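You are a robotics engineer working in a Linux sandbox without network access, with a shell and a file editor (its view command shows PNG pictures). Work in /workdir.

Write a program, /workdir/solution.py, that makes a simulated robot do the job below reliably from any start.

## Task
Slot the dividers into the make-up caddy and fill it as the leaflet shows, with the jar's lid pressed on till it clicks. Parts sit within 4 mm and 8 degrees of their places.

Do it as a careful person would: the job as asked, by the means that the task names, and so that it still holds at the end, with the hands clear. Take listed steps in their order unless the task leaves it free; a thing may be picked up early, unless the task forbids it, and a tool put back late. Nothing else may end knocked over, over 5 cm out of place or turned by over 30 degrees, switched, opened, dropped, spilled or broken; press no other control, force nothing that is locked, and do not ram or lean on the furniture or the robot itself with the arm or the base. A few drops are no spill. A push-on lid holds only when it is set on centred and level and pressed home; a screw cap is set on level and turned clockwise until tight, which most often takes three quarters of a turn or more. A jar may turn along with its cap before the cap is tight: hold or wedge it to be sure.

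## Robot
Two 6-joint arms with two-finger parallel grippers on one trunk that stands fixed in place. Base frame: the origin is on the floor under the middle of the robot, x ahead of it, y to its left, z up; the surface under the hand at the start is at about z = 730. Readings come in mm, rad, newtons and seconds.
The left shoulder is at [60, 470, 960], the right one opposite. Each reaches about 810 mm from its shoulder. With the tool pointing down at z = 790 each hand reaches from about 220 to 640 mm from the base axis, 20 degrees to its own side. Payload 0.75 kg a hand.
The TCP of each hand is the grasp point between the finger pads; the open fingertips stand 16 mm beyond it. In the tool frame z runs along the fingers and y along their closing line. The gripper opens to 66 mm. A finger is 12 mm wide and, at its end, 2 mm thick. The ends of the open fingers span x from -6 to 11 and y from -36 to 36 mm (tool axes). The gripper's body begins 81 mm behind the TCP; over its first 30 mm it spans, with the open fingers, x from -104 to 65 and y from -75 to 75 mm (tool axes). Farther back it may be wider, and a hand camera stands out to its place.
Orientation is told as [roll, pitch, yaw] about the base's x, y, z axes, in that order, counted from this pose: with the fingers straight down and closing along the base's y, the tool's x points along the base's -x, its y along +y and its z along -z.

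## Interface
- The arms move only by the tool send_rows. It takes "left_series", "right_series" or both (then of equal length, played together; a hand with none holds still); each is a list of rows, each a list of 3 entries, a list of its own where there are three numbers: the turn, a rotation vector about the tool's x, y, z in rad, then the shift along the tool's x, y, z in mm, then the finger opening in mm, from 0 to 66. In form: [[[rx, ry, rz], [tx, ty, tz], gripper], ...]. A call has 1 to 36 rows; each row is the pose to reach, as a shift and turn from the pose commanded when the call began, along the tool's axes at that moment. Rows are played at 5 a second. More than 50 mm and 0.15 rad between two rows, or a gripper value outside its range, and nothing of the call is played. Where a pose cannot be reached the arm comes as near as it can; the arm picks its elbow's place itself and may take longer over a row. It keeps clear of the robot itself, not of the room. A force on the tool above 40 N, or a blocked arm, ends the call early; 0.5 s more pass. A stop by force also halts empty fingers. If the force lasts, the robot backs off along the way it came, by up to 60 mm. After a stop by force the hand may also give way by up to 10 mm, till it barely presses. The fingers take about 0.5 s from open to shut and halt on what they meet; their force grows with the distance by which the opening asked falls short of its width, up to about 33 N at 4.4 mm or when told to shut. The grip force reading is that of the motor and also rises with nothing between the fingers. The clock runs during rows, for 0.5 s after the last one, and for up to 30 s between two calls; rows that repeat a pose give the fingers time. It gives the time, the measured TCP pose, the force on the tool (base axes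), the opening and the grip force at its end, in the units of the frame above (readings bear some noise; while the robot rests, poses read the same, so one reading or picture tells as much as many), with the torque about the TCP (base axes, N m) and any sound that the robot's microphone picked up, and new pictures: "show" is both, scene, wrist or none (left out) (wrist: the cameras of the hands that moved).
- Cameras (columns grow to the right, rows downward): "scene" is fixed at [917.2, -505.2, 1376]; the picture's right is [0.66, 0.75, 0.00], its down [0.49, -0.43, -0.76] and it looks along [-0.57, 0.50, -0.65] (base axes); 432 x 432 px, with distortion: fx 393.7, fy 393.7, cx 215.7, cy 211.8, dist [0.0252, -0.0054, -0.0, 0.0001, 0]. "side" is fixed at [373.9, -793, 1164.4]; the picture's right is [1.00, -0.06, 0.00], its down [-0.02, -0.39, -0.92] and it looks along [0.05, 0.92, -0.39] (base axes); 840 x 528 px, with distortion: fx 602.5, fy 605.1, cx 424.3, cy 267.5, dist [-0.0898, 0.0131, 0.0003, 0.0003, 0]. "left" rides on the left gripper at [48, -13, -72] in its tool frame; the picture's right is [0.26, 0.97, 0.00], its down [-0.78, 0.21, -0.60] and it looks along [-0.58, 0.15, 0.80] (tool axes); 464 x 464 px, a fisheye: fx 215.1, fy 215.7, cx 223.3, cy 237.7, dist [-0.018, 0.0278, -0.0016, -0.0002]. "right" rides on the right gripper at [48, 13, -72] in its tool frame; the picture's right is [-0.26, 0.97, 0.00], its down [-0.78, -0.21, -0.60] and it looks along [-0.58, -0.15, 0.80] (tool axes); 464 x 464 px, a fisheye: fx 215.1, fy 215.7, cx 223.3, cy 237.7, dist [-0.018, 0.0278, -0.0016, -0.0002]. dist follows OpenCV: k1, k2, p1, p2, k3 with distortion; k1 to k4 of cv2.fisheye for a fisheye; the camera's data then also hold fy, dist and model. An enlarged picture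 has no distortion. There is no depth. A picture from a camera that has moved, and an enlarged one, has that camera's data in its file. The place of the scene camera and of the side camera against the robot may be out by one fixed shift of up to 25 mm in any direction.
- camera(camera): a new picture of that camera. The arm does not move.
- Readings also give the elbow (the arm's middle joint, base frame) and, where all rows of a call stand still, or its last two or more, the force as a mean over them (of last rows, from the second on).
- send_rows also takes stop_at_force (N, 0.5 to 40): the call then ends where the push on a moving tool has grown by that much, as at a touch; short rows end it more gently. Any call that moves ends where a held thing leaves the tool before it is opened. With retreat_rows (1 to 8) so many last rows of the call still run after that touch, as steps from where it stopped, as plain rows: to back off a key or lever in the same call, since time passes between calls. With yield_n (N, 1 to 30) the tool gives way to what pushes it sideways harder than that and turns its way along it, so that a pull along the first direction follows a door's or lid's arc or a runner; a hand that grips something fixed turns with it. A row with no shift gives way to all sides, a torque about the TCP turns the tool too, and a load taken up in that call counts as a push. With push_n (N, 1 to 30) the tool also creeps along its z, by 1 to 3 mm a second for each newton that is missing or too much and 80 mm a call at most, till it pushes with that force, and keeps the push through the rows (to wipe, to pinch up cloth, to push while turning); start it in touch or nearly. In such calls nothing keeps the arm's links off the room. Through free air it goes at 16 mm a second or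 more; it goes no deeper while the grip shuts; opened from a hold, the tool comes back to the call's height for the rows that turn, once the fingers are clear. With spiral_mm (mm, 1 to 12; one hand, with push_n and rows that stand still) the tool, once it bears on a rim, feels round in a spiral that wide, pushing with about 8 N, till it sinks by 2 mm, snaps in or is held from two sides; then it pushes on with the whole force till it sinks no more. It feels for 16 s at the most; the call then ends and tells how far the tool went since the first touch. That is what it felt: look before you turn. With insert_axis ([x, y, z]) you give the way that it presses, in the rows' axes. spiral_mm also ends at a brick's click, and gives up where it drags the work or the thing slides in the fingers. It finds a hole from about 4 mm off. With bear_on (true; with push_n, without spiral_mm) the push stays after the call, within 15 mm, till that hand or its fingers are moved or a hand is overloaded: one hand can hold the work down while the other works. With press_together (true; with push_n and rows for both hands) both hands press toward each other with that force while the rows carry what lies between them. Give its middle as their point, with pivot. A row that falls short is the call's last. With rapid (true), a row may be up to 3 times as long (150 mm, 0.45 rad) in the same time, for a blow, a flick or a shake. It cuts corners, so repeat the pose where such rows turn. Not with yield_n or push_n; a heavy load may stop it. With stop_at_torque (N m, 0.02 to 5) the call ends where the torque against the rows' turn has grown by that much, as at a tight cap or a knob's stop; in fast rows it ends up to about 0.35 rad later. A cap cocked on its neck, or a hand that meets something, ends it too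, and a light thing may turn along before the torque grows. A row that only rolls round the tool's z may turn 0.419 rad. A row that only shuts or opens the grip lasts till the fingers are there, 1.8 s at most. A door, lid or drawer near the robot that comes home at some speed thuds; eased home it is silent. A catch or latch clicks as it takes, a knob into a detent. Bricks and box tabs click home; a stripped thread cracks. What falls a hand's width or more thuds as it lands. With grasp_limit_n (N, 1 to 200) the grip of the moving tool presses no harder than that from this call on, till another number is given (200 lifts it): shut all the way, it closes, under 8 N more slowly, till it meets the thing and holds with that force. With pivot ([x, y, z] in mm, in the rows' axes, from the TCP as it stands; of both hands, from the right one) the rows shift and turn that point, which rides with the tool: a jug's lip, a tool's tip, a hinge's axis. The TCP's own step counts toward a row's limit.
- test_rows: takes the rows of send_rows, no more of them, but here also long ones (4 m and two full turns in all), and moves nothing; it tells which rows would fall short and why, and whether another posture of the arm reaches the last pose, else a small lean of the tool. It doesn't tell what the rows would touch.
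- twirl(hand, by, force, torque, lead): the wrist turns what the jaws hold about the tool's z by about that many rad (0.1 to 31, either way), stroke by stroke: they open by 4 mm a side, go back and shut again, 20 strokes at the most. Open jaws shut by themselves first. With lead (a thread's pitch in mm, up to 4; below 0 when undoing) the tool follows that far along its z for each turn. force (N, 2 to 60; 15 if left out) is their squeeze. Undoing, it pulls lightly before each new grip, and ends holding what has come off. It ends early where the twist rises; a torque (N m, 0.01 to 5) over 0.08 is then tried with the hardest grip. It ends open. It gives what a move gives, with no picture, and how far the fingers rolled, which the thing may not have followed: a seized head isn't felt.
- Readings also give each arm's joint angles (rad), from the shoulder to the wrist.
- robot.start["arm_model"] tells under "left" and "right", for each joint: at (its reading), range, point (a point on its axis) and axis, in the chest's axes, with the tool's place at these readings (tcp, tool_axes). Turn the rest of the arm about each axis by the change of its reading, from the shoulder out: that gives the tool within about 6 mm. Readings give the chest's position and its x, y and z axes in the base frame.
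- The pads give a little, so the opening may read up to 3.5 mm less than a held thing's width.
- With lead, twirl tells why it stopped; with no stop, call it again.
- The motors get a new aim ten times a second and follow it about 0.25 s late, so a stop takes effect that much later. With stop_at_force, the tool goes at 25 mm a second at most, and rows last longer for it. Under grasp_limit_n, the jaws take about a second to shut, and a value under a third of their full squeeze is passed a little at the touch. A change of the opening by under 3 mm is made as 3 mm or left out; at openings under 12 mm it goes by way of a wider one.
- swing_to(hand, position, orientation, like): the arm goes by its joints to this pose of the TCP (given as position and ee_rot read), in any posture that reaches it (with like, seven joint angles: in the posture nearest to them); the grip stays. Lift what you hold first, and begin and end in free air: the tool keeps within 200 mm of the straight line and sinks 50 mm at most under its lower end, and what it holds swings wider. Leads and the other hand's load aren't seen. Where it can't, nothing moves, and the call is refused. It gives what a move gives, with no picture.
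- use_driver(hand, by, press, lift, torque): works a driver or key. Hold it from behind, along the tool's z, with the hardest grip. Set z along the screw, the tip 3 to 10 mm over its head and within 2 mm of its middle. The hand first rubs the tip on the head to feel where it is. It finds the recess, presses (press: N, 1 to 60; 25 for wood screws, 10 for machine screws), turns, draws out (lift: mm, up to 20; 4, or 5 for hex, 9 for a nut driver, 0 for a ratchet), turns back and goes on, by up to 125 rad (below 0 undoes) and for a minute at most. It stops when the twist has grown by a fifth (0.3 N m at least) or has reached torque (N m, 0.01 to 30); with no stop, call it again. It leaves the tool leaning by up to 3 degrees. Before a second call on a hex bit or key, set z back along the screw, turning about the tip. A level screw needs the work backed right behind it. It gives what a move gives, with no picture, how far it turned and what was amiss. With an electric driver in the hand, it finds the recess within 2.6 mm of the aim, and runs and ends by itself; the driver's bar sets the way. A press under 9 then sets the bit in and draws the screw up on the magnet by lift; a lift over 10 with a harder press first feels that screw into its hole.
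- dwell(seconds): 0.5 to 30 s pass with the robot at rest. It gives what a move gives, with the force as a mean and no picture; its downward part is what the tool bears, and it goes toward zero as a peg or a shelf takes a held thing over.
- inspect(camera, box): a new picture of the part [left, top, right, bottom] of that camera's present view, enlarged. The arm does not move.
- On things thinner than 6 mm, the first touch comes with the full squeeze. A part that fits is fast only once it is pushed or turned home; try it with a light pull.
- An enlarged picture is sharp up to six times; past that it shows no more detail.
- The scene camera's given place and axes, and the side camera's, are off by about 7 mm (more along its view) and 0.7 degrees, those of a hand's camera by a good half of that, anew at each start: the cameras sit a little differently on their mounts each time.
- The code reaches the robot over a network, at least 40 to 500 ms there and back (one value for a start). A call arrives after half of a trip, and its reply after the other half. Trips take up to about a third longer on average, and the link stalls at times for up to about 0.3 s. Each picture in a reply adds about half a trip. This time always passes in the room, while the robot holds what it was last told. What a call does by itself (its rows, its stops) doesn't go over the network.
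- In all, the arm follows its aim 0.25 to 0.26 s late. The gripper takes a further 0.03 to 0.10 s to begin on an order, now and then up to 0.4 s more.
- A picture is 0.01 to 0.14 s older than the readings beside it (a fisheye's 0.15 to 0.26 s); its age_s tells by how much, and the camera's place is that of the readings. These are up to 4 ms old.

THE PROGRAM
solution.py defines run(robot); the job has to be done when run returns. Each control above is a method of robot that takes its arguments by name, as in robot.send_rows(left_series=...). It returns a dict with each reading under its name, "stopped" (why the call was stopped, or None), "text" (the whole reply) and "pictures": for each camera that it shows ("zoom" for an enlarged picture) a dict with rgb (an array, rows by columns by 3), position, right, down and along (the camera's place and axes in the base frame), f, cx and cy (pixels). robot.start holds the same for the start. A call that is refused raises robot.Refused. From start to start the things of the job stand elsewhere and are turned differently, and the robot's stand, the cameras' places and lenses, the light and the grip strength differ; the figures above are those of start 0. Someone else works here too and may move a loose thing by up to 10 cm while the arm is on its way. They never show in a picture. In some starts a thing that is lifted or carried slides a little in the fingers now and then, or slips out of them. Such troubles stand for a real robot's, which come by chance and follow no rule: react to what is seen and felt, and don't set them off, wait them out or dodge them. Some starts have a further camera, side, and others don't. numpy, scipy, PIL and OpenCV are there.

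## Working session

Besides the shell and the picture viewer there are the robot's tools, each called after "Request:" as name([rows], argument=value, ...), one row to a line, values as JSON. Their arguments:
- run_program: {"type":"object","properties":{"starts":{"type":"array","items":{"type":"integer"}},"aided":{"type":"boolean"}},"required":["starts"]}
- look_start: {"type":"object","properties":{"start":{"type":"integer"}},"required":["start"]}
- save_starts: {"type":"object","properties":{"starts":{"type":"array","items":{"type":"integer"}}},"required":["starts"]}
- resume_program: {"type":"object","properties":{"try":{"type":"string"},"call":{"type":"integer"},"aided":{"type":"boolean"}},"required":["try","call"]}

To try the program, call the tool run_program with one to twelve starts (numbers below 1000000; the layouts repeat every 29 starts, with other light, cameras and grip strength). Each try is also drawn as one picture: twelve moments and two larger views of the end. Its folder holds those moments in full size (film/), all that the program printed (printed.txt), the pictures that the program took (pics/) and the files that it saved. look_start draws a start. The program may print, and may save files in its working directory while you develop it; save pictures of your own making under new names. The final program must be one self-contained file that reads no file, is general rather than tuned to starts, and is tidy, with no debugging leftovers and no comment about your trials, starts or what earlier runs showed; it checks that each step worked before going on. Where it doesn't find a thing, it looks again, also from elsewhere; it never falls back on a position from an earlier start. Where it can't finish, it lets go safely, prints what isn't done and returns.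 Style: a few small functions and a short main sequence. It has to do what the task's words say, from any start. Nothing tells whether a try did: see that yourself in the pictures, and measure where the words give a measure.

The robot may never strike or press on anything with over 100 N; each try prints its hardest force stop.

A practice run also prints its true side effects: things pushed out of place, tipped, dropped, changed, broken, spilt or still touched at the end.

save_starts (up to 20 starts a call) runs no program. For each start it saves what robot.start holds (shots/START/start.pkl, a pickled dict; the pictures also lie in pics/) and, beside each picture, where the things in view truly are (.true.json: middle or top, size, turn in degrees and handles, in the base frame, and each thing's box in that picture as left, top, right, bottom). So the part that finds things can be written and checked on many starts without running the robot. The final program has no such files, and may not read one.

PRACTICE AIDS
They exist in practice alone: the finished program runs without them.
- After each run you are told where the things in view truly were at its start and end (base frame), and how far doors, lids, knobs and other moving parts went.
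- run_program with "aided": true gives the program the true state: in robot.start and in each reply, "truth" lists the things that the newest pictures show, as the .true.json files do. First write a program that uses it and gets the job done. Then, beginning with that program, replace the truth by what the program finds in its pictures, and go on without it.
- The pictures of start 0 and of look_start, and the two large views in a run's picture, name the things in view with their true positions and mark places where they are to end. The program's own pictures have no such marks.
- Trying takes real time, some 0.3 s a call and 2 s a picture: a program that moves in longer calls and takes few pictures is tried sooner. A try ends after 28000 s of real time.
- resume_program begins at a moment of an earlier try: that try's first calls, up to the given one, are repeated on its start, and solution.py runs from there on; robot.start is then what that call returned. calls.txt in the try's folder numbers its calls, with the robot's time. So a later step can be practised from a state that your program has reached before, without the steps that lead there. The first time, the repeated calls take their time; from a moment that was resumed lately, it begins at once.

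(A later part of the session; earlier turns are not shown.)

```bash
cd /workdir; cat src/d_search.py src/e_arm.py
```

```text
# ---------------------------------------------------------------- searching

BOARD_TOP = 740


def camera_pose(picture):
    axes = np.stack([picture["right"], picture["down"], picture["along"]], 1)
    return pose(Rotation.from_matrix(axes).as_matrix(), picture["position"])


def find_board(pictures):
    """The rough pose of the work board: a purple rectangle with wood around it and a wooden tray on it."""
    cell, half = 5, 130
    xs, ys = np.meshgrid(*[cell * np.arange(-half, half + 1)] * 2)
    floor = np.stack([xs, ys, 0 * xs], -1)
    votes = np.zeros(xs.shape, np.float32)
    centre = shift(450, 0, BOARD_TOP)
    for picture in pictures:
        view = View(picture, camera_pose(picture), None)
        pixels = view.project(apply(centre, floor))
        red, green, blue = view.sample(view.rgb, pixels).transpose(2, 0, 1) + 1.0
        purple = (8 * np.log(red * blue / green ** 2) - 0.4).clip(-0.8, 1)
        votes += purple * (view.shows(pixels) & (green > 70))
    pattern = sum(weight * ((np.abs(xs) <= width) & (np.abs(ys - y) <= depth))
                  for weight, width, depth, y in ((-1, 400, 200, 0), (2, 360, 160, 0), (-1.5, 120, 76, 45)))
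    options = []
    for heading in np.arange(-140, -39):
        rotation = cv2.getRotationMatrix2D((half, half), float(heading), 1)
        cover = cv2.filter2D(cv2.warpAffine(votes, rotation, votes.shape), -1, pattern, borderType=cv2.BORDER_CONSTANT)
        options.append((cover.max(), centre @ turn(z=heading * DEG) @ shift(*floor.reshape(-1, 3)[cover.argmax()])))
    return max(options, key=lambda option: option[0])[1]


def tint(colours):
    """Colours in a space where shading matters little."""
    red, green, blue = np.moveaxis(np.float32(colours), -1, 0)
    total = red + green + blue + 75
    return 2 * np.stack([np.arcsinh(13 * (red + blue - 2 * green) / total), np.arcsinh(7 * (red - blue) / total),
                         np.log(total)])


def likeness(seen, expected):
    purple, warm, light = seen - tint(expected)
    return -np.log1p((purple ** 2 + warm ** 2 + (np.abs(light) - 0.4).clip(0) ** 2).clip(max=9))


class Evidence:
    """A view set against what the known things alone would show."""

    def __init__(self, view, known):
        self.view, self.columns = view, len(view.rgb) // 2
        self.pixels = vector(*np.meshgrid(*[2 * np.arange(self.columns)] * 2)).reshape(-1, 2)
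        self.depth, expected, which = view.expect(known, self.pixels)
        self.depth[~view.shows(self.pixels)] = 0
        self.seen = tint(cv2.blur(view.rgb, (3, 3))[::2, ::2].reshape(-1, 3))
        plain = (self.depth > 0) & (expected.sum(1) > 400)
        if plain.any():
            self.seen -= np.median(self.seen[:, plain] - tint(expected[plain]), 1)[:, None]
        printed = np.isin(which, [id(solid) for thing in known if thing.name == "leaflet" for solid in thing.solids])
        self.usual = np.maximum(likeness(self.seen, expected), np.select([printed, self.depth == np.inf], [-0.6, -1], -9))

    def explain(self, thing):
        depth, expected, _ = self.view.expect([thing], self.pixels)
        front = (depth < self.depth + 1) & (depth < np.inf)
        self.depth[front], self.usual[front] = depth[front], likeness(self.seen[:, front], expected[front]).clip(-0.5)

    def index(self, points):
        """The pixel of each point, and whether the point would be in sight."""
        column, row = np.moveaxis((self.view.project(points) / 2 + 0.5).astype(int).clip(0, self.columns - 1), -1, 0)
        index = row * self.columns + column
        return index, self.depth[index] + 3 > norm(points - self.view.pose[:3, 3], axis=-1)


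def support(evidence, thing, poses, count=120, rivals=False):
    """For each pose, how much better the thing would explain the colours. Of rivals, a larger image counts more."""
    points, normals, colours = thing.skin[:, :count]
    points, normals = apply(poses, points), apply(pose(poses[..., :3, :3]), normals)
    gain = weight = 0
    for one in evidence:
        index, visible = one.index(points)
        lines = (one.view.pose[:3, 3] - points) / 350
        shown = visible * np.einsum("...i,...i", normals, lines).clip(0) / (np.einsum("...i,...i", lines, lines) ** 1.5 + 0.1)
        gain += (shown * (likeness(one.seen[:, index], one.view.shaded(colours, normals)) - one.usual[index])).mean(-1)
        weight += shown.mean(-1)
    return gain / (0.15 + (np.mean(weight) if rivals else weight))


def odd_places(evidence, thing):
    """The places on the table where the views show most that is unexplained."""
    grid = vector(*np.meshgrid(np.arange(-560, 561, 8), np.arange(-196, 451, 8), (3, thing.middle[2]))).reshape(-1, 2, 3)
    odd = seen = 0
    for one in evidence:
        index, visible = one.index(grid)
        odd, seen = odd + visible * one.usual[index].clip(-1.2), seen + visible
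    return grid[np.argsort((odd / (seen + 0.7)).min(1))[:int(600 + 5 * thing.radius)], 0]


def suspects(evidence, thing, ground):
    """Rough poses, upright, tilted and lying, in which a thing suits the colours at odd places; the likeliest first."""
    places, found = odd_places(evidence, thing), []
    stances = [(0, 3, thing.middle[2]), (np.pi / 2, 12, thing.high[1])]
    for lean, count, height in stances[:1 if thing.name in ("leaflet", "tray") else 2]:
        headings = (np.arange(count)[:, None] + DICE.random(len(places))) * 2 * np.pi / count
        middles = (shift(*places.T) @ turn(z=headings) @ turn(x=lean)).reshape(-1, 4, 4)
        poses = middles @ shift(*-thing.middle)
        poses = shift(z=0.4 * height - heights(apply(poses, thing.core), ground).min(1)) @ poses
        scores = support(evidence, thing, poses, 24) + 0.15 * (lean == 0)
        for _ in range(6):
            best = scores.argmax()
            found += [(scores[best] - 0.1 * (lean == 0), poses[best], 0.2)] + [(scores[best], poses[best], 0)] * (lean == 0)
            scores -= np.interp(norm((middles - middles[best])[:, :3, 3], axis=1), (25, 26, 90), (9, 0.2, 0))
    return [entry[1:] for entry in sorted(found, key=lambda entry: -entry[0])]


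def improve(evidence, thing, wobble, ground):
    """Shakes a resting thing's pose till it explains the colours best."""
    poses = np.array([thing.pose @ shift(*thing.middle)] * 6)
    sizes = np.array([thing.radius / 5, thing.radius / 5, 0, wobble, wobble, 0.4])
    for scale in 0.75 ** np.arange(6):
        poses = nudged(np.repeat(poses, 12, 0), DICE.normal(0, scale, (72, 6)) * sizes)
        resting = dropped(thing, poses @ shift(*-thing.middle), ground)
        scores = support(evidence, thing, resting, 80 + int(thing.radius), True) - apply(resting, thing.middle)[:, 2] / 80
        poses = poses[np.argsort(-scores)[:6]]
    thing.pose = dropped(thing, poses[0] @ shift(*-thing.middle), ground)


def tilt(at):
    return np.arccos(np.clip(at[2, 2], -1, 1))


def upright(at):
    return pose(at=at[:3, 3]) @ turn(z=np.arctan2(at[1, 0], at[0, 0]))


def settled(thing, ground):
    """The pose near its own in which a thing's middle rests lowest."""
    grid, at = np.mgrid[-12:13:2, -12:13:2].reshape(2, -1), thing.pose
    for steps, toll in ((vector(*grid / 2, 0, 0, 0, 0), 0.3), (vector(0, 0, 0, *grid * DEG, 0), 0.025)):
        poses = dropped(thing, nudged(at, steps), ground)
        at = poses[(apply(poses, thing.middle)[:, 2] + toll * norm(grid, axis=0)).argmin()]
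    return at


def lookalikes(thing):
    """The other poses, one upright and three lying, in which a lying, stocky thing would fill much the same room."""
    x_up = max(thing.pose @ spins(thing.name), key=lambda at: at[2, 0])
    return x_up @ shift(*thing.middle) @ turn(*np.array([[0, 1, 2, 3], [1, 0, 0, 0]]) * np.pi / 2) @ shift(*-thing.middle)


def agreement(views, thing, known, blurs):
    """Fits a thing to its edges, and leaves the views as they are."""
    views = [copy.copy(view) for view in views]
    for view in views:
        view.cov = view.cov + spread(0.5, 0.05)
    return fit(views, [thing], known, blurs)[thing]


def refine(views, thing, known):
    """Fits a resting thing, as it is and once it has settled. Returns how well its edges bear that out."""
    slack, blurs, options = thing.radius / 8, np.geomspace(3 + thing.radius / 20, 1.2, 4), []
    if tilt(thing.pose) > 0.01:
        thing.cov = spread(slack, 8)
        match, rest = agreement(views, thing, known, blurs), settled(thing, known)
        unrest = min(norm(apply(rest - thing.pose, thing.feelers), axis=1).max(), 8)
        options.append((match.worth - 0.02 - 0.01 * unrest, thing.pose))
        thing.pose, thing.cov = rest, spread((slack, slack, 0.3), (1, 1, 8))
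    if tilt(thing.pose) < 5 * DEG:
        thing.pose, thing.cov = dropped(thing, upright(thing.pose), known), spread((slack, slack, 0.05), (0.05, 0.05, 8))
    options.append((agreement(views, thing, known, blurs).worth, thing.pose))
    worth, thing.pose = max(options, key=lambda option: option[0])
    return worth


def plausible(thing, known):
    """Whether a thing can rest like that: outside the others, and aslant only on uneven ground."""
    nearby = shift(x=[0, 25, -25, 0, 0], y=[0, 0, 0, 25, -25]) @ thing.pose
    rises = dropped(thing, nearby, known)[:, 2, 3] - thing.pose[2, 3]
    propped = np.ptp(rises) > 3 or abs(np.sin(2 * tilt(thing.pose))) < 0.2
    outside = clearance(apply(thing.pose, thing.feelers), known) > -6 and clearance(apply(thing.pose, thing.core), known) > -1
    return propped and outside and tilt(thing.pose) < 2 and rises[0] > -7


def find(evidence, thing, known, tries):
    """The pose where a thing's colours and edges are seen best, and how good that is."""
    best, merit = None, 0
    for at, wobble in suspects(evidence, thing, known)[:tries]:
        twin = thing.moved(at)
        nearest = sorted(evidence, key=lambda one: norm(one.view.pose[:3, 3] - at[:3, 3])
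                         - 500 * one.index(twin.centre())[1])[:4 + int(thing.radius / 35)]
        improve(nearest, twin, wobble, known)
        ambiguous = np.ptp(thing.high - thing.low) < 8 and tilt(twin.pose) > 1
        twins = [twin, *map(twin.moved, lookalikes(twin))] if ambiguous else [twin]
        shares = {twin: refine([one.view for one in nearest], twin, known) for twin in twins}
        twin, share = max(shares.items(), key=lambda option: option[1] - 0.06 * tilt(option[0].pose))
        colours = support(evidence, twin, twin.pose)
        if share + 0.15 * colours > merit and colours > -0.1 and plausible(twin, known):
            best, merit = twin.pose, share + 0.15 * colours
            if share > (0.85 if tilt(best) else 0.72):
                break
    return best, merit


def search(views, things, known):
    """Looks for things anywhere on the table, and settles the clear cases first. Returns those that it found."""
    evidence, found = [Evidence(view, known) for view in views], []
    for (need, tries), thing in itertools.product(((0.85, 6), (0.7, 14)), things):
        at, merit = (None, 0) if thing in found else find(evidence, thing, known + found, tries)
        if merit > need or merit > 0.76 and tilt(at) == 0:
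            thing.pose = max(at @ spins(thing.name), key=lambda spun: spun[0, 0])
            found.append(thing)
            for one in evidence:
                one.explain(thing)
    return found


def check(views, thing, at, known):
    """How well the views show a thing at a pose."""
    return agreement(views, thing.moved(at, spread(0.5, 0.5)), known, (2, 1.2))


# ---------------------------------------------------------------- the arms

UPPER_ARM, FOREARM, HAND = (59.55, 0, 300), 300, 199.7
LOWEST, HIGHEST = np.array([-2.6, -1.5, 0.6, -1.9, 0.08, -2.8]), np.array([2.6, 1.215, 2.75, 1.9, 2.05, 2.8])
FRICTION = np.array([2.8, 9, 10, 4.5, 5.3, 3]) / 1e3
DRAG, GIVE = np.array([[0, 21, 0, 0, 0, 0], [0, 4.3, 3.4, 9.5, 8.7, 0]]) / 1e6
FIRST_DOUBT = block_diag(spread((25, 25, 4), (0.5, 0.5, 3)), np.eye(6) * (2 * DEG) ** 2, spread(1.5, 0.4))
RUN_UP = 0.004
FAST, BRISK, SLOW = 42, 14, 6


class Trouble(Exception):
    """A step did not go as planned."""


def forward(joints):
    """The tool's pose as seen from the shoulder."""
    waist, shoulder, elbow, twist, wrist, roll = np.moveaxis(joints, -1, 0)
    return (turn(z=waist) @ turn(y=shoulder) @ shift(*UPPER_ARM) @ turn(y=elbow) @ turn(z=twist)
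            @ shift(z=FOREARM) @ turn(y=wrist) @ turn(z=roll) @ shift(z=HAND))


def backward(tool):
    """The joint angles for a tool pose; where that is out of reach, the arm stays a little bent."""
    x, y, z = np.moveaxis(apply(tool, -HAND * UP), -1, 0)
    upper, kink = norm(UPPER_ARM), np.arctan2(UPPER_ARM[0], UPPER_ARM[2])
    bend = np.arccos(np.clip((x * x + y * y + z * z - upper ** 2 - FOREARM ** 2) / (2 * upper * FOREARM), -1, 0.94))
    slope = np.arctan2(np.hypot(x, y), z) - np.arctan2(FOREARM * np.sin(bend), upper + FOREARM * np.cos(bend))
    rest = turn(y=-slope - bend) @ turn(z=-np.arctan2(y, x)) @ tool
    return vector(np.arctan2(y, x), slope - kink, bend + kink, np.arctan2(rest[..., 1, 2], rest[..., 0, 2]),
                  np.arccos(rest[..., 2, 2].clip(-1, 1)), np.arctan2(rest[..., 2, 1], -rest[..., 2, 0]))


def lead(joints, trend, push=0):
    """How far the commands must lead the joints, against friction and weight, and to push down with a force."""
    levels = forward(joints + 1e-4 * np.eye(7, 6))[:, 2, 3]
    levers = (levels[:6] - levels[6]) / 1e-4
    return GIVE * (5.7 - push) * levers + trend * (FRICTION + DRAG * np.abs(levers))


def between(start, end, step=15):
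    """Poses along the straight way from one pose to another."""
    change = offset(start, end)
    count = int(max(norm(change[:3]), 100 * norm(change[3:])) / step) + 1
    return nudged(start, np.outer(np.arange(1, count + 1) / count, change))


class Arm:
    """One arm in the board's frame, with what the pictures have taught about its errors."""

    def __init__(self, robot, name, base):
        self.robot, self.name, self.side = robot, name, 1 if name == "left" else -1
        self.base, self.shoulder = base, shift(60, 470 * self.side, 960)
        self.errors, self.doubt = np.zeros(18), FIRST_DOUBT
        self.load, self.grip, self.hold, self.opening, self.exit = None, None, pose(), 66, UP
        self.read(robot.start)
        self.aim, self.trend = self.joints, np.zeros(6)
        self.command = self.joints + lead(self.joints, 0) * 0.75
        self.mount = inverse(self.shoulder @ forward(self.joints)) @ camera_pose(robot.start["pictures"][name])
        self.mount[:3, 3] = 48, -13 * self.side, -73.6

    @property
    def outward(self):
        return self.base[:3, 1] * self.side

    def read(self, reply):
        rot = Rotation.from_euler("xyz", reply[self.name + "_ee_rot"]).as_matrix() * (-1, 1, -1)
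        self.joints = backward(inverse(self.shoulder) @ pose(rot, reply[self.name + "_position"]))
        self.width, self.force = reply[self.name + "_opening"], reply[self.name + "_force"]
        if self.load and self.load.name == "jar lid" and ("snap" in reply["text"] or "click" in reply["text"]):
            self.load.clicked = True

    def ends(self, errors):
        """The true pose of the shoulder, and the true tool as seen from the nominal one."""
        return nudged(self.base @ self.shoulder, errors[..., :6]), nudged(pose(), errors[..., 12:])

    def tool(self, joints=None, change=0):
        errors = self.errors + change
        shoulder, tip = self.ends(errors)
        return shoulder @ forward((self.joints if joints is None else joints) + errors[..., 6:12]) @ tip

    def solve(self, tool):
        shoulder, tip = self.ends(self.errors)
        return backward(inverse(shoulder) @ tool @ inverse(tip)) - self.errors[6:12]

    def sensitivity(self, joints):
        """The camera's pose, and how that changes with the arm's errors."""
        cameras = self.tool(joints, 1e-5 * np.eye(19, 18)) @ self.mount
        return cameras[-1], np.array([offset(cameras[-1], camera) for camera in cameras[:-1]]).T / 1e-5

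    def view(self, picture, joints, light=(0, 0, 0)):
        camera, slopes = self.sensitivity(joints)
        jaws = Thing("jaws", fingers(self.width) + palm(self.width, self.side)[:2], inverse(self.mount))
        load = [self.load.moved(jaws.pose @ self.hold)] if self.load else []
        return View(picture, camera, slopes @ self.doubt @ slopes.T, [jaws] + load, light)

    def learn(self, view, cov, joints):
        """Updates the arm's errors from a camera pose that was fitted to a picture."""
        camera, slopes = self.sensitivity(joints)
        gain = self.doubt @ slopes.T @ inverse(slopes @ self.doubt @ slopes.T)
        unseen = np.eye(18) - gain @ slopes
        self.errors = self.errors + gain @ offset(camera, view.pose)
        self.doubt = unseen @ self.doubt @ unseen.T + gain @ cov @ gain.T

    def forget(self, travel):
        """Lets the doubt grow with the joints' travel."""
        drift = block_diag(spread(0.3, 0.01), np.eye(6) * (0.03 * DEG) ** 2, spread(0.5, 0.12))
        self.doubt = self.doubt + drift * min(0.1 + 2 * travel, 1)

    def find_mount(self, pictures):
        """Finds the camera's place on the gripper from pictures of the open fingers."""
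        tips, steps = Thing("fingers", fingers(66), DOWN), []
        rest = Thing("knuckles and backdrop", palm(66, self.side)[:2] + [Drum(900, 50, 900, 60, WHITE)], DOWN)
        tips.cov = spread(1e-3, 1e-3)
        for picture in pictures:
            view = View(picture, DOWN @ self.mount, spread(3, 0.25))
            fit([view], [tips], [rest], (8, 4, 2, 1.2))
            steps.append(offset(self.mount, DOWN @ view.pose))
        self.mount = nudged(self.mount, np.median(steps, 0))

    def send(self, commands):
        steps = [offset(pose(), step) for step in inverse(forward(self.command)) @ forward(commands)]
        rows = [[step[3:].tolist(), step[:3].tolist(), float(self.opening)] for step in steps]
        try:
            reply = self.robot.send_rows(**{self.name + "_series": rows})
        except self.robot.Refused as refusal:
            raise Trouble(refusal)
        self.command = commands[-1]
        self.read(reply)
        if reply["stopped"]:
            self.command = self.aim = self.joints
            raise Trouble(reply["stopped"])

    def follow(self, path, pace):
        """Goes through joint positions, easing in and out, at up to pace mm a row."""
        commands, costs, self.trend = [self.command], [0], np.zeros(6)
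        self.forget(norm(path[-1] - self.aim))
        for joints in path:
            change = offset(forward(self.aim), forward(joints))
            self.trend = (self.trend * (self.trend * (joints - self.aim) > 0) + (joints - self.aim) / RUN_UP).clip(-1, 1)
            commands += [at + lead(at, self.trend) for at in (self.aim, joints)]
            costs += [30 * norm(commands[-2] - commands[-3]), max(norm(change[:3]), 330 * norm(change[3:])) / pace]
            self.aim = joints
        clock = np.cumsum(np.array(costs) + 1e-6)
        ticks = clock[-1] * (1 - np.cos(np.linspace(0, np.pi, int(clock[-1] * np.pi / 2) + 3)[1:])) / 2
        rows = vector(*[np.interp(ticks, clock, angles) for angles in np.transpose(commands)])
        for first in range(0, len(rows), 36):
            self.send(rows[first:first + 36])

    def line(self, target, pace):
        self.follow(self.solve(between(self.tool(self.aim), target)), pace)

    def settle(self, gain=1.0):
        """Notes how far the free arm has come to rest off its aim, so that the next move makes up for it."""
        self.command = self.command + gain * (self.joints - self.aim)

    def approach(self, target, out, play):
        """Comes to a pose against a direction, and again till the readings are within play of it."""
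        goal, probe = self.solve(target), self.hold[:3, 3] if self.load else np.zeros(3)
        for attempt in range(4):
            *way, before = self.solve(between(self.tool(self.aim), shift(*8 * out) @ target))
            self.follow([*way, before - RUN_UP * np.sign(goal - before), goal], BRISK)
            self.settle(1 / (1.3 + attempt / 2))
            miss = apply(self.tool(), probe) - apply(target, probe)
            if norm(miss - 0.6 * out * (miss @ out)) < play:
                return

    def push(self, force):
        self.send(np.linspace(self.command, self.aim + lead(self.aim, self.trend, force), 4)[1:])

    def set_jaws(self, opening):
        self.opening = opening
        self.send(np.array([self.command] * 3))

    def grips(self, excess=3):
        return -4.5 < self.width - self.grip.width < excess and self.width > 2

    def snap(self):
        """A picture, taken once the arm has come to rest."""
        time.sleep(0.3)
        return self.robot.camera(camera=self.name)["pictures"][self.name]

    def zoom(self, points):
        """An enlarged picture of some points."""
        view = self.view(self.robot.start["pictures"][self.name], self.joints)
        pixels = view.project(points)
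        half = np.clip(np.ptp(pixels, axis=0).max() / 2 + 20, 40, 130)
        middle = ((pixels.min(0) + pixels.max(0)) / 2).clip(half + 20, len(view.rgb) - half - 20)
        frame = np.r_[middle - half, middle + half].astype(int).tolist()
        return self.robot.inspect(camera=self.name, box=frame)["pictures"]["zoom"]

    def over(self, point):
        """The joint angles that hold the tool straight down at a point, or as near to it as the arm reaches."""
        x, y, _ = point - apply(self.base, self.shoulder[:3, 3])
        return self.solve(shift(*point) @ turn(z=(np.arctan2(y, x) + np.pi / 2) / 2) @ DOWN)

    def body(self):
        return Thing("hand", fingers(self.width) + palm(self.width, self.side), self.tool())
```

```bash
cd /workdir; cat src/f_plan.py src/g_bench.py
```

```text
# ---------------------------------------------------------------- planning

HARD = 9
PADS = np.array([3, 0, 10])
LEANS = np.arange(-138, 139, 6) * DEG
SWIVELS = np.arange(-18, 19, 6) * DEG
PROFILE = Thing("hand", [plate(solid.corners[:, ::2], (-9, 9), BLACK) for solid in fingers(0)[1:] + palm(0, 1)[1:]])
Grip = namedtuple("Grip", "x z width opening")

GRIPS = {
    "short divider": [Grip(x, 22, 5, 20) for x in (-16, 16, -44, 44)],
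    "handle divider": [Grip(x, z, 6, 24) for x, z in ((0, 87), (-38, 82), (38, 82))],
    "cotton pad jar": [Grip(0, z, 54, 66) for z in (44, 14)],
    "toner bottle": [Grip(0, 106, 26, 42), Grip(0, 72, 54, 66), Grip(0, 35, 54, 66)],
    "brush stand": [Grip(0, z, 56, 66) for z in (45, 14)] + [Grip(-3, 47, 56, 66)],
    "jar lid": [Grip(0, 22, 18, 34), Grip(0, 9, 56, 66)],
    "closed jar": [Grip(0, 74.5, 18, 34), Grip(0, 30, 54, 66)],
    "blusher brush": [Grip(0, z, 12, 40) for z in (68, 90, 58, 46, 20)],
    "cold cream jar": [Grip(0, z, 55, 66) for z in (46, 14)],
    "cologne bottle": [Grip(0, 70, 26, 40), Grip(0, 35, 52, 66), Grip(0, 16, 52, 66)],
    "lipstick holder": [Grip(0, z, 58, 66) for z in (44, 14)],
    "gold lipstick": [Grip(0, z, 20, 30) for z in (53, 59, 35, 16)],
}


@cache
def hand_feelers(width, opening, side):
    """Points on the open hand, and on its fingers when shut to a width."""
    return np.vstack([Thing("hand", [solid]).feelers for solid in fingers(width) + fingers(opening) + palm(opening, side)])


@cache
def grasps(name):
    """All grips and leans in which the hand fits round a part, with the tool's pose on the part."""
    found = []
    for grip in GRIPS[name]:
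        tools = shift(grip.x, 0, grip.z) @ turn(y=np.pi - LEANS) @ shift(*-PADS)
        gaps = clearance(apply(tools, hand_feelers(grip.width + 4, grip.opening, 1)), [Thing(name, SHAPES[name])])
        found += [(grip, lean, tool) for lean, tool, gap in zip(LEANS, tools, gaps) if gap > 0.5]
    grips, leans, tools = zip(*found)
    return grips, np.array(leans), np.array(tools)


def swivelled(tools, angle):
    """Tool poses, turned about the vertical through the pads."""
    return nudged(tools @ shift(*PADS), vector(0, 0, 0, 0, 0, angle)) @ shift(*-PADS)


def crowding(gap):
    return np.where(gap > -0.7, 3 / np.maximum(gap, 0.5) + 12 * (0.5 - gap).clip(0), np.inf)


def strain(arm, tools):
    """How near tool poses are to full stretch and to the joints' limits; inf beyond them."""
    joints = arm.solve(tools)
    room = np.minimum(joints - LOWEST, HIGHEST - joints).min(-1)
    _, _, elbow, twist, wrist, roll = np.moveaxis(joints, -1, 0)
    costs = 0.15 / (np.abs(room) + 0.06) + 0.1 * (twist ** 2 + roll ** 2) + 0.6 / elbow ** 4 + 0.06 / wrist ** 2
    return np.where(room > 0, costs, np.inf)


def effort(arm, tools, grip, out, obstacles):
    """How awkward it is to come to tool poses against a direction; inf where it cannot be done."""
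    ways = shift(*np.outer(out, (0, 30, 90)))[:, None] @ tools
    costs = strain(arm, ways).max(0)
    costs[(tools[:, :3, 2] @ out > -0.15) | (np.abs(tools[:, :3, 1] @ out) > 0.55)] = np.inf
    sound = costs < np.inf
    if sound.any() and obstacles:
        points = apply(ways[:2, sound], hand_feelers(grip.width, grip.opening, arm.side))
        costs[sound] += crowding(clearance(points, obstacles).min(0))
    return costs


def passing(giver, takers):
    """How awkward it is for two hands, in these poses on a part, to hold it at once. They must shut the same way."""
    takers, points = inverse(giver) @ takers, np.unique(PROFILE.feelers * (1, 0, 1), axis=0)
    costs = 3 + 4 * crowding(clearance(apply(takers, points), [PROFILE]) - 7) + 5 * (-0.5 - takers[..., 2, 2]).clip(0)
    return np.where(np.abs(takers[..., 1, 1]) > 0.98, costs, np.inf)


@cache
def handovers(name):
    tools = grasps(name)[2]
    return np.array([passing(tool, turn(z=[0, np.pi])[:, None] @ tools).min(0) for tool in tools])


def free_spots(part, obstacles):
    """Poses on the mat where a part can be stood for a while."""
    poses = shift(*np.mgrid[-320:321:20, -120:121:20].reshape(2, -1))
    standing = [thing for thing in obstacles if thing.name not in ("table", "board")]
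    room = clearance(apply(poses, np.outer((8, 25, 60), UP)), standing, 70.0) - part.high[0]
    room -= norm(poses[:, :2, 3] - (0, -100), axis=1) / 10
    spots = []
    while len(spots) < 4 and room.max() > 0 and part.name in STABLE:
        spots.append(poses[room.argmax()])
        room[norm(poses[:, :2, 3] - spots[-1][:2, 3], axis=1) < 70] = 0
    return [spot @ turn(z=angle * DEG) for spot in spots for angle in ((0, 30, 60) if "holder" in part.name else (0,))]


def meeting(arms, tools):
    """A pose in the air where both hands, in these poses on a part, get at it from their own sides."""
    poses = arms[0].base @ shift(460, 0, BOARD_TOP + 270) @ pose(Rotation.random(6000, DICE).as_matrix())
    poses = poses @ shift(*-tools[0][:3, 3])
    costs = 0
    for arm, tool in zip(arms, tools):
        pointing = (inverse(arm.base) @ poses @ tool)[:, :3, 2]
        costs += effort(arm, poses @ tool, None, arm.outward, []) + pointing @ (0, 3 * arm.side, 1)
    return poses[costs.argmin()]


class Step(namedtuple("Step", "part base seat stops play force", defaults=((0,), 3, 3))):
    """A part's seat on a base; the heights above it of the rim and of further checks; the play; the push home."""

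    def goal(self, height=0):
        return shift(z=height) @ self.base.pose @ self.seat


class Route:
    """The easiest way for a step's part: straight to its seat, or changing grip on the mat or in the air."""

    def __init__(self, arms, step, obstacles):
        self.arms, self.step, self.part, self.obstacles = arms, step, step.part, obstacles
        self.grips, leans, self.tools = grasps(self.part.name)
        self.spins, self.spots = spins(self.part.name), None
        unhandy = ((leans - 25 * DEG) / (45 * DEG)) ** 2 + [
            0.2 * GRIPS[self.part.name].index(grip) + (grip.x / 25) ** 2 for grip in self.grips]
        unhandy += DICE.uniform(0, self.part.setbacks, len(leans))
        self.to_go = {arm: self.efforts(arm, step.goal()).min(1) + unhandy for arm in arms}

    def efforts(self, arm, at, out=UP, extra=(), swivel=0):
        """The effort of holding the part at a pose, by grasp and spin."""
        costs = []
        for grip in dict.fromkeys(self.grips):
            tools = swivelled(at @ self.spins @ self.tools[[one is grip for one in self.grips], None], swivel)
            costs.append(effort(arm, tools.reshape(-1, 4, 4), grip, out, [*self.obstacles, *extra]))
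        return np.concatenate(costs).reshape(-1, len(self.spins))

    def add_detours(self):
        poses = free_spots(self.part, self.obstacles)
        tables = [{arm: self.efforts(arm, at).min(1) for arm in self.arms} for at in poses]
        for arm, other in [self.arms, self.arms[::-1]] * 3:
            onward = [3 + min((table[taker] + self.to_go[taker]).min() for taker in self.arms) for table in tables]
            by_air = (handovers(self.part.name) + self.to_go[other]).min(1)
            self.to_go[arm] = np.min([self.to_go[arm], by_air] + [table[arm] + rest for table, rest in zip(tables, onward)], 0)
        self.spots = list(zip(poses, onward))

    def choose(self, offers):
        """The cheapest offer. Detours are weighed only if the straight way is hard."""
        best = min(offers(), key=lambda offer: offer[0])
        if self.spots is None and best[0] > 6:
            self.add_detours()
            return self.choose(offers)
        return best

    def grasp(self, giver=None):
        """The cost, arm, grip, tool pose on the part and way out for taking it, from a giver if there is one.

        Beside a lying part the fingertips may just touch the ground, and a slim one may be taken askew.
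        """
        at, lying = self.part.pose, tilt(self.part.pose) > 1 and not giver
        swivels = SWIVELS if lying and self.part.high[0] < 15 else [0]

        def offers():
            for arm, swivel in itertools.product([arm for arm in self.arms if arm is not giver], swivels):
                out, extra = (arm.outward, [giver.body()]) if giver else (UP, [])
                costs = self.efforts(arm, shift(z=3 * lying) @ at, out, extra, swivel) + self.to_go[arm][:, None]
                costs += passing(inverse(giver.hold), self.spins @ self.tools[:, None]) if giver else 0
                index, spin = np.unravel_index(costs.argmin(), costs.shape)
                tool = swivelled(at @ self.spins[spin] @ self.tools[index], swivel)
                yield costs.min() + 30 * swivel ** 2, arm, self.grips[index], inverse(at) @ tool, out
        return self.choose(offers)

    def next_stop(self, arm, other, toll):
        """The cost, kind and pose of the next stop for the part in an arm's hand. A detour costs a toll."""
        held = inverse(arm.hold)

        def offers():
            for at, onward in [(self.step.goal(), 0)] + [(at, rest + toll) for at, rest in self.spots or ()]:
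                costs = effort(arm, at @ self.spins @ held, arm.grip, UP, self.obstacles)
                yield costs.min() + onward, "spot" if onward else "goal", at @ self.spins[costs.argmin()]
            if self.spots is not None:
                takers = turn(z=np.arctan2(-held[0, 1], held[1, 1]) + [0, np.pi])[:, None] @ self.tools
                costs = passing(held, takers) + self.to_go[other]
                yield costs.min() + toll, "air", meeting((arm, other), (held, takers.reshape(-1, 4, 4)[costs.argmin()]))
        return self.choose(offers)


def rehearse(things, steps):
    """Twins of things, standing as they will after some steps."""
    scene = {thing: thing.moved(thing.pose) for thing in things}
    for step in steps:
        scene[step.part].pose = scene[step.base].pose @ step.seat
    return scene


def difficulty(arms, things, steps):
    """The cost of the last of some steps, once the others are done."""
    scene, last = rehearse(things, steps[:-1]), steps[-1]
    return Route(arms, last._replace(part=scene.pop(last.part), base=scene[last.base]), [*scene.values()]).grasp()[0]


def clearing(arms, things, board, steps):
    """Steps that first stand aside the parts that would be hard to get at, or in the way, when their turn comes."""
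    asides = []
    for count, step in enumerate(steps, 1):
        cost = difficulty(arms, things, asides + steps[:count])
        near = sorted((later.part for later in steps[count:]), key=lambda part: norm(part.centre() - step.part.centre()))
        for part in [step.part, *near[:2], step.part]:
            if cost < HARD or any(aside.part is part for aside in asides):
                continue
            for spot in free_spots(part, [*rehearse(things, asides).values()])[:1]:
                trial = asides + [Step(part, board, spot)]
                first, then = difficulty(arms, things, trial), difficulty(arms, things, trial + steps[:count])
                if first < np.inf and first + then <= cost:
                    asides, cost = trial, then
    return asides


# ---------------------------------------------------------------- the work bench

LOOKOUTS = np.array([(300, -50, 270), (330, 130, 240), (120, 120, 240), (100, -50, 240)])
WIDE = (14, 8, 4, 2, 1.2)
SLIDES = list(itertools.product((0, 10, -10, 22, -22, 36, -36), (0, 6, 12, -6, 18)))
RACKED = [("short divider", shift(-218) @ turn(z=np.pi / 2)), ("short divider", shift(-268) @ turn(z=np.pi / 2)),
          ("handle divider", shift(-318) @ turn(z=np.pi / 2)), ("blusher brush", shift(325, 115))]
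LOOSE = ["toner bottle", "brush stand", "jar lid", "lipstick holder", "cotton pad jar", "cold cream jar",
         "cologne bottle"] + ["gold lipstick"] * 4


def leaflet_steps(tray, parts):
    first, second, handle, brush, toner, stand, lid, holder, jar, cream, cologne, *lipsticks = parts

    def groove(part, side):
        return Step(part, tray, shift(38 * side, 0, 6) @ turn(z=np.pi / 2), (26, 20, 10), 0.7, 12)

    def cell(part, column, row):
        return Step(part, tray, shift(76 * column, 35.5 * row, 6), (36, 28, 8), 1.2)

    return [groove(first, 1), groove(second, -1),
            Step(handle, tray, shift(z=6), (36, 30, 20, 12), 0.7, 12),
            cell(toner, 0, 1), cell(jar, 1, 1), cell(stand, -1, 1),
            Step(lid, jar, shift(z=52.5), (6,), 0.7, 45), Step(brush, stand, shift(z=14), (42, 36, 18), 0.8),
            cell(holder, -1, -1), cell(cream, 1, -1), cell(cologne, 0, -1)] + [
        Step(lipstick, holder, shift(x, y, 26), (26, 20, 10), 0.6, 6) for lipstick, (x, y) in zip(lipsticks, WELLS)]


def misfit(part, goal):
    """How far a part is from a pose: the largest shift of its lower corners, at the best of its spins."""
    corners = part.bounds.clip(max=(999, 999, 50))
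    if len(spins(part.name)) > 4:
        corners = corners * UP
    return norm(apply(part.pose, corners) - apply(goal @ spins(part.name), corners), axis=2).max(1).min()


def leeway(thing):
    """How far a resting thing may lie from where it was last seen."""
    if tilt(thing.pose) > 4 * DEG:
        return spread((1.5, 1.5, 0.5), 1.5)
    size = {"board": 0.01, "socket": 0.01, "tray": 0.6}.get(thing.name, 1.5)
    return spread((size, size, 0.01), (0.01, 0.01, size / 2))


class Bench:
    """Both arms and all that stands on the table, in the board's frame."""

    def __init__(self, robot):
        self.pictures, self.light = robot.start["pictures"], np.zeros(3)
        base = inverse(find_board(self.pictures.values()))
        self.arms = [Arm(robot, name, base) for name in ("left", "right")]
        self.scenery = [Thing(name, SHAPES[name]) for name in ("trunk", "leaflet", "table", "rack")]
        self.fixtures = [Thing(name, SHAPES[name]) for name in ("board", "tray", "socket")]
        (self.trunk, leaflet, self.table, _), (self.board, self.tray, _) = self.scenery, self.fixtures
        self.trunk.pose, self.tray.pose = base, shift(y=45)
        self.lost = [leaflet] + [Thing(name, SHAPES[name]) for name in LOOSE]
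        self.parts = [Thing(name, SHAPES[name], at) for name, at in RACKED] + self.lost[1:]
        self.steps = leaflet_steps(self.tray, self.parts)
        self.task, self.seated, self.haunts, self.close_ups = self.steps[0], {}, {}, []
        self.first_shots = [(arm, self.pictures[arm.name], arm.joints) for arm in self.arms]

    def calibrate(self, shots):
        """Finds the board, the cameras' mounts, the arms' errors, the robot's trunk and the light."""
        self.trunk.pose = inverse(find_board([*self.pictures.values()] + [picture for _, picture, _ in shots]))
        for arm in self.arms:
            arm.base = self.trunk.pose
            arm.find_mount([picture for taker, picture, _ in shots if taker is arm])
        views = []
        for arm, picture, joints in shots:
            arm.doubt = arm.doubt + FIRST_DOUBT / 10
            views.append(self.register(arm, picture, joints, WIDE)[0])
        left, right = [arm.ends(arm.errors)[0][:2, 3] for arm in self.arms]
        self.trunk.pose = shift(*(left + right) / 2, -BOARD_TOP) @ turn(z=np.arctan2(*(right - left) * (1, -1))) @ shift(-60)
        self.trunk.cov = spread((8, 0.1, 0.1), (0.01, 0.01, 1), self.trunk.pose)
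        fit(views, [self.trunk], [self.table, self.board], WIDE[1:])
        self.light = side_light(views, self.obstacles())

    def known(self, things):
        """Those of some things that rest at a known place."""
        return [thing for thing in things if thing not in self.lost + [arm.load for arm in self.arms]]

    def obstacles(self, but=None):
        return [thing for thing in self.known(self.scenery + self.fixtures + self.parts) if thing is not but]

    def other(self, arm):
        return self.arms[arm is self.arms[0]]

    def carrier(self):
        return next((arm for arm in self.arms if arm.load), None)

    def place(self, step):
        """Where a step's part belongs in the tray, even if the part that it sits in is a little off."""
        return self.seated[step.base].goal() @ step.seat if step.base in self.seated else step.goal()

    def undone(self):
        """The steps whose part is not in its place. A part that bears others is judged, and slid, by way of them."""
        bases = [step.base for step in self.seated.values()]
        return [step for step in self.steps if self.seated.get(step.part) is not step or step.part in self.lost
                or step.part not in bases and misfit(step.part, self.place(step)) > 3.4]

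    def close_jar(self, arm):
        """Makes one part, with one step, of the jar and the lid that has clicked onto it."""
        lid, jar, seat = self.task[:3]
        arm.load, arm.hold = Thing("closed jar", SHAPES["closed jar"], jar.pose), arm.hold @ inverse(seat)
        self.task, self.haunts[arm.load] = self.seated.pop(jar)._replace(part=arm.load), [jar.pose]
        self.parts = [arm.load if part is jar else part for part in self.parts if part is not lid]
        self.steps = [self.task if step.part is jar else step for step in self.steps if step.part is not lid]

    def register(self, arm, picture, joints, blurs=(7, 3, 1.2)):
        """Fits a picture's camera and the resting things that it shows. Returns the view and each thing's match.

        Where they fit badly, it tries again with the camera and the tray somewhat elsewhere.
        """
        other, things, options = self.other(arm), self.known(self.fixtures + self.parts), []
        cover = self.known(self.scenery) + [other.body()] + ([other.load.moved(other.tool() @ other.hold)] if other.load else [])
        for attempt in range(5):
            view, shove = arm.view(picture, joints, self.light), shift(*DICE.normal(0, 5, 2) * (attempt > 1))
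            view.pose = nudged(view.pose, DICE.multivariate_normal(np.zeros(6), view.cov, check_valid="ignore") * (attempt > 1))
            twins = [thing.moved(shove @ thing.pose if thing in (self.tray, *self.seated) else thing.pose, leeway(thing))
                     for thing in things]
            matches = dict(zip(things + [arm], fit([view], twins, cover, WIDE if attempt else blurs).values()))
            options.append((matches[arm].share - 0.02 * bool(attempt), view, twins, matches))
            if matches[arm].share < 0.57:
                arm.forget(1)
            elif matches[self.tray].share > 0.65 or matches[self.tray].count < 80:
                break
        share, view, twins, matches = max(options, key=lambda option: option[0])
        if share < 0.55:
            return arm.view(picture, joints, self.light), matches
        arm.learn(view, matches[arm].cov, joints)
        view.cov = 4 * matches[arm].cov
        for thing, twin in zip(things, twins):
            if matches[thing].share > 0.45 and matches[thing].count > 20:
                thing.pose = twin.pose
        for part, step in self.seated.items():
            part.pose = step.goal() if step.play < 1 else part.pose
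        return view, matches

    def tour(self):
        """Pictures from above the whole table, each time from somewhat different places."""
        shots = []
        for arm in self.arms:
            self.park(self.other(arm))
            arm.opening = 0 if arm.load else 66
            for point in LOOKOUTS * (-arm.side, 1, 1) + DICE.uniform(-25, 25, (4, 3)) * (1, 1, 0):
                self.travel(arm, arm.over(point))
                shots.append((arm, arm.snap(), arm.joints))
        self.park(arm)
        return shots

    def survey(self):
        """Checks that all things are where they were, and looks for those that are not, in up to three tours."""
        views, self.close_ups = self.close_ups, []
        for least in (0.6, 0.5, 0.35):
            views, shots = views[-4:], self.first_shots + self.tour()
            if self.first_shots:
                self.first_shots = []
                self.calibrate(shots)
            for arm, picture, joints in shots:
                arm.forget(1)
                views.append(self.register(arm, picture, joints, (4, 2, 1.2))[0])
            for thing in self.known([self.tray] + self.parts):
                match = check(views, thing, thing.pose, self.obstacles(thing))
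                doubted = thing.setbacks and thing.name in LOOSE
                if match.share < (0.3 if thing in self.seated else 0.75 if doubted else 0.45) and match.count > 30:
                    self.lost.append(thing)
                    self.haunts[thing] = [thing.pose]
            if self.recover(views, least):
                return

    def revisit(self, views, thing, least):
        """Looks for a lost thing where it used to be."""
        for at in [self.seated[thing].goal()] if thing in self.seated else self.haunts.get(thing, ()):
            if check(views, thing, at, self.obstacles()).share > least:
                thing.pose = at
                self.lost.remove(thing)
                return

    def recover(self, views, least):
        """Looks for lost things at their old places, then anywhere, then less strictly at those. Returns whether all are found."""
        for thing in list(self.lost):
            self.revisit(views, thing, 0.75 if thing.name in LOOSE and thing not in self.seated else least)
        for thing in search(views, self.lost, self.obstacles()) if self.lost else ():
            self.lost.remove(thing)
            self.seated.pop(thing, None)
        for thing in list(self.lost):
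            self.revisit(views, thing, least)
        return not self.lost

    def look(self, arm):
        return self.register(arm, arm.snap(), arm.joints)

    def examine(self, arm, part):
        """Finds a part's whole pose, as seen from one arm and checked from the other, also where it has slid."""
        other, carrier, (own, _) = self.other(arm), self.carrier(), self.look(arm)
        tool = (carrier or arm).tool()
        start = tool @ carrier.hold if carrier else part.pose
        second, _ = self.register(other, other.zoom(part.moved(start).corners()), other.joints)
        second.cov, own.cov = second.cov + spread(0.3, 0.03), spread(1e-3, 1e-4)
        own.riders, second.riders, best = (), (), (-1, None)
        cover, pads = self.obstacles(part) + [arm.body(), other.body()], tool @ shift(*PADS)
        for attempt, (angle, drop) in enumerate(SLIDES if carrier else SLIDES[:1]):
            slide = shift(*DICE.normal(0, attempt / 6, 3) * (1, 0, 1)) @ turn(y=angle * DEG)
            twin = part.moved(shift(z=-drop) @ pads @ slide @ inverse(pads) @ start, spread((2, 1, 2), (0.7, 3, 0.7), tool))
            share = fit([copy.copy(own), copy.copy(second)], [twin], cover, (8, 4, 2, 1.2))[twin].share
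            best = max(best, (share - 0.04 * bool(attempt), twin.pose), key=lambda option: option[0])
            if best[0] > max(0.84 - 0.02 * attempt, 0.66):
                break
        if not part.passes(best[0], 0.35):
            raise Trouble(f"the {part.name} cannot be made out")
        part.pose = best[1]
        if carrier:
            carrier.hold = inverse(tool) @ part.pose

    def watch(self, arm, tool):
        """Brings the other arm's camera to where it sees best this arm's load at a tool pose. Returns its matches."""
        watcher, part = self.other(arm), arm.load.moved(tool @ arm.hold)
        x, y, _ = part.centre() - apply(watcher.base, watcher.shoulder[:3, 3])
        heading, lean = np.mgrid[-45:46:15, 30:61:15].reshape(2, -1) * DEG
        tools = (shift(*part.centre()) @ turn(z=np.arctan2(y, x) + heading) @ turn(y=-lean)
                 @ shift(z=220) @ turn(y=np.pi + 12 * DEG) @ shift(x=-30))
        watcher.opening, watcher.exit = 66, watcher.outward
        costs = strain(watcher, tools) + (35 - self.clearance(watcher, tools))
        cover = self.obstacles() + [arm.body().moved(tool)]
        for index, eye in enumerate((tools @ watcher.mount)[:, :3, 3]):
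            lines = apply(part.pose, part.feelers) - eye
            hidden = trace(cover, eye, unit(lines))[0] < norm(lines, axis=1)
            costs[index] += 4 * hidden.mean() - 1.5 * abs(unit(lines[0]) @ tool[:3, 1])
        self.travel(watcher, watcher.solve(tools[costs.argmin()]))
        return self.look(watcher)[1]

    def clearance(self, arm, tools):
        """How clear a hand and its load are of everything else at some tool poses."""
        points = hand_feelers(arm.opening, arm.opening, arm.side)
        if arm.load:
            points = np.vstack([hand_feelers(arm.grip.width, arm.grip.opening, arm.side), apply(arm.hold, arm.load.feelers)])
        other = self.other(arm)
        return clearance(apply(tools, points), self.obstacles() + [other.body()] + [other.load] * bool(other.load), 35.0)

    def travel(self, arm, goal):
        """Goes to some joint angles, on a way that is high enough to keep clear of everything."""
        ends, options = arm.tool(np.array([arm.aim, goal])), []
        for level in range(60, 341, 40):
            stops = [arm.aim, *arm.solve(shift(z=(level - ends[:, 2, 3]).clip(0)) @ ends).clip(LOWEST, HIGHEST), goal]
            path = np.vstack([np.linspace(a, b, int(14 * np.abs(b - a).max()) + 2)[1:] for a, b in zip(stops, stops[1:])])
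            options.append((((35 - self.clearance(arm, arm.tool(path))) ** 3).sum() + 2 * level, path))
        arm.follow(min(options, key=lambda option: option[0])[1], FAST)
        arm.settle()

    def park(self, arm):
        home = arm.over(LOOKOUTS[0] * (-arm.side, 1, 1) if arm.load else apply(arm.base, (300, 450 * arm.side, 1030)))
        if norm(home - arm.aim) > 0.3:
            self.travel(arm, home)

    def standoff(self, arm, tool, out):
        """The nearest pose along a way out at which the hand and its load are well clear."""
        tools = shift(*np.outer(out, np.arange(20, 141, 10))) @ tool
        return tools[np.r_[self.clearance(arm, tools[:-1]) > 16, True].argmax()]

    def retreat(self, arm):
        arm.line(self.standoff(arm, arm.tool(), arm.exit), BRISK)
```

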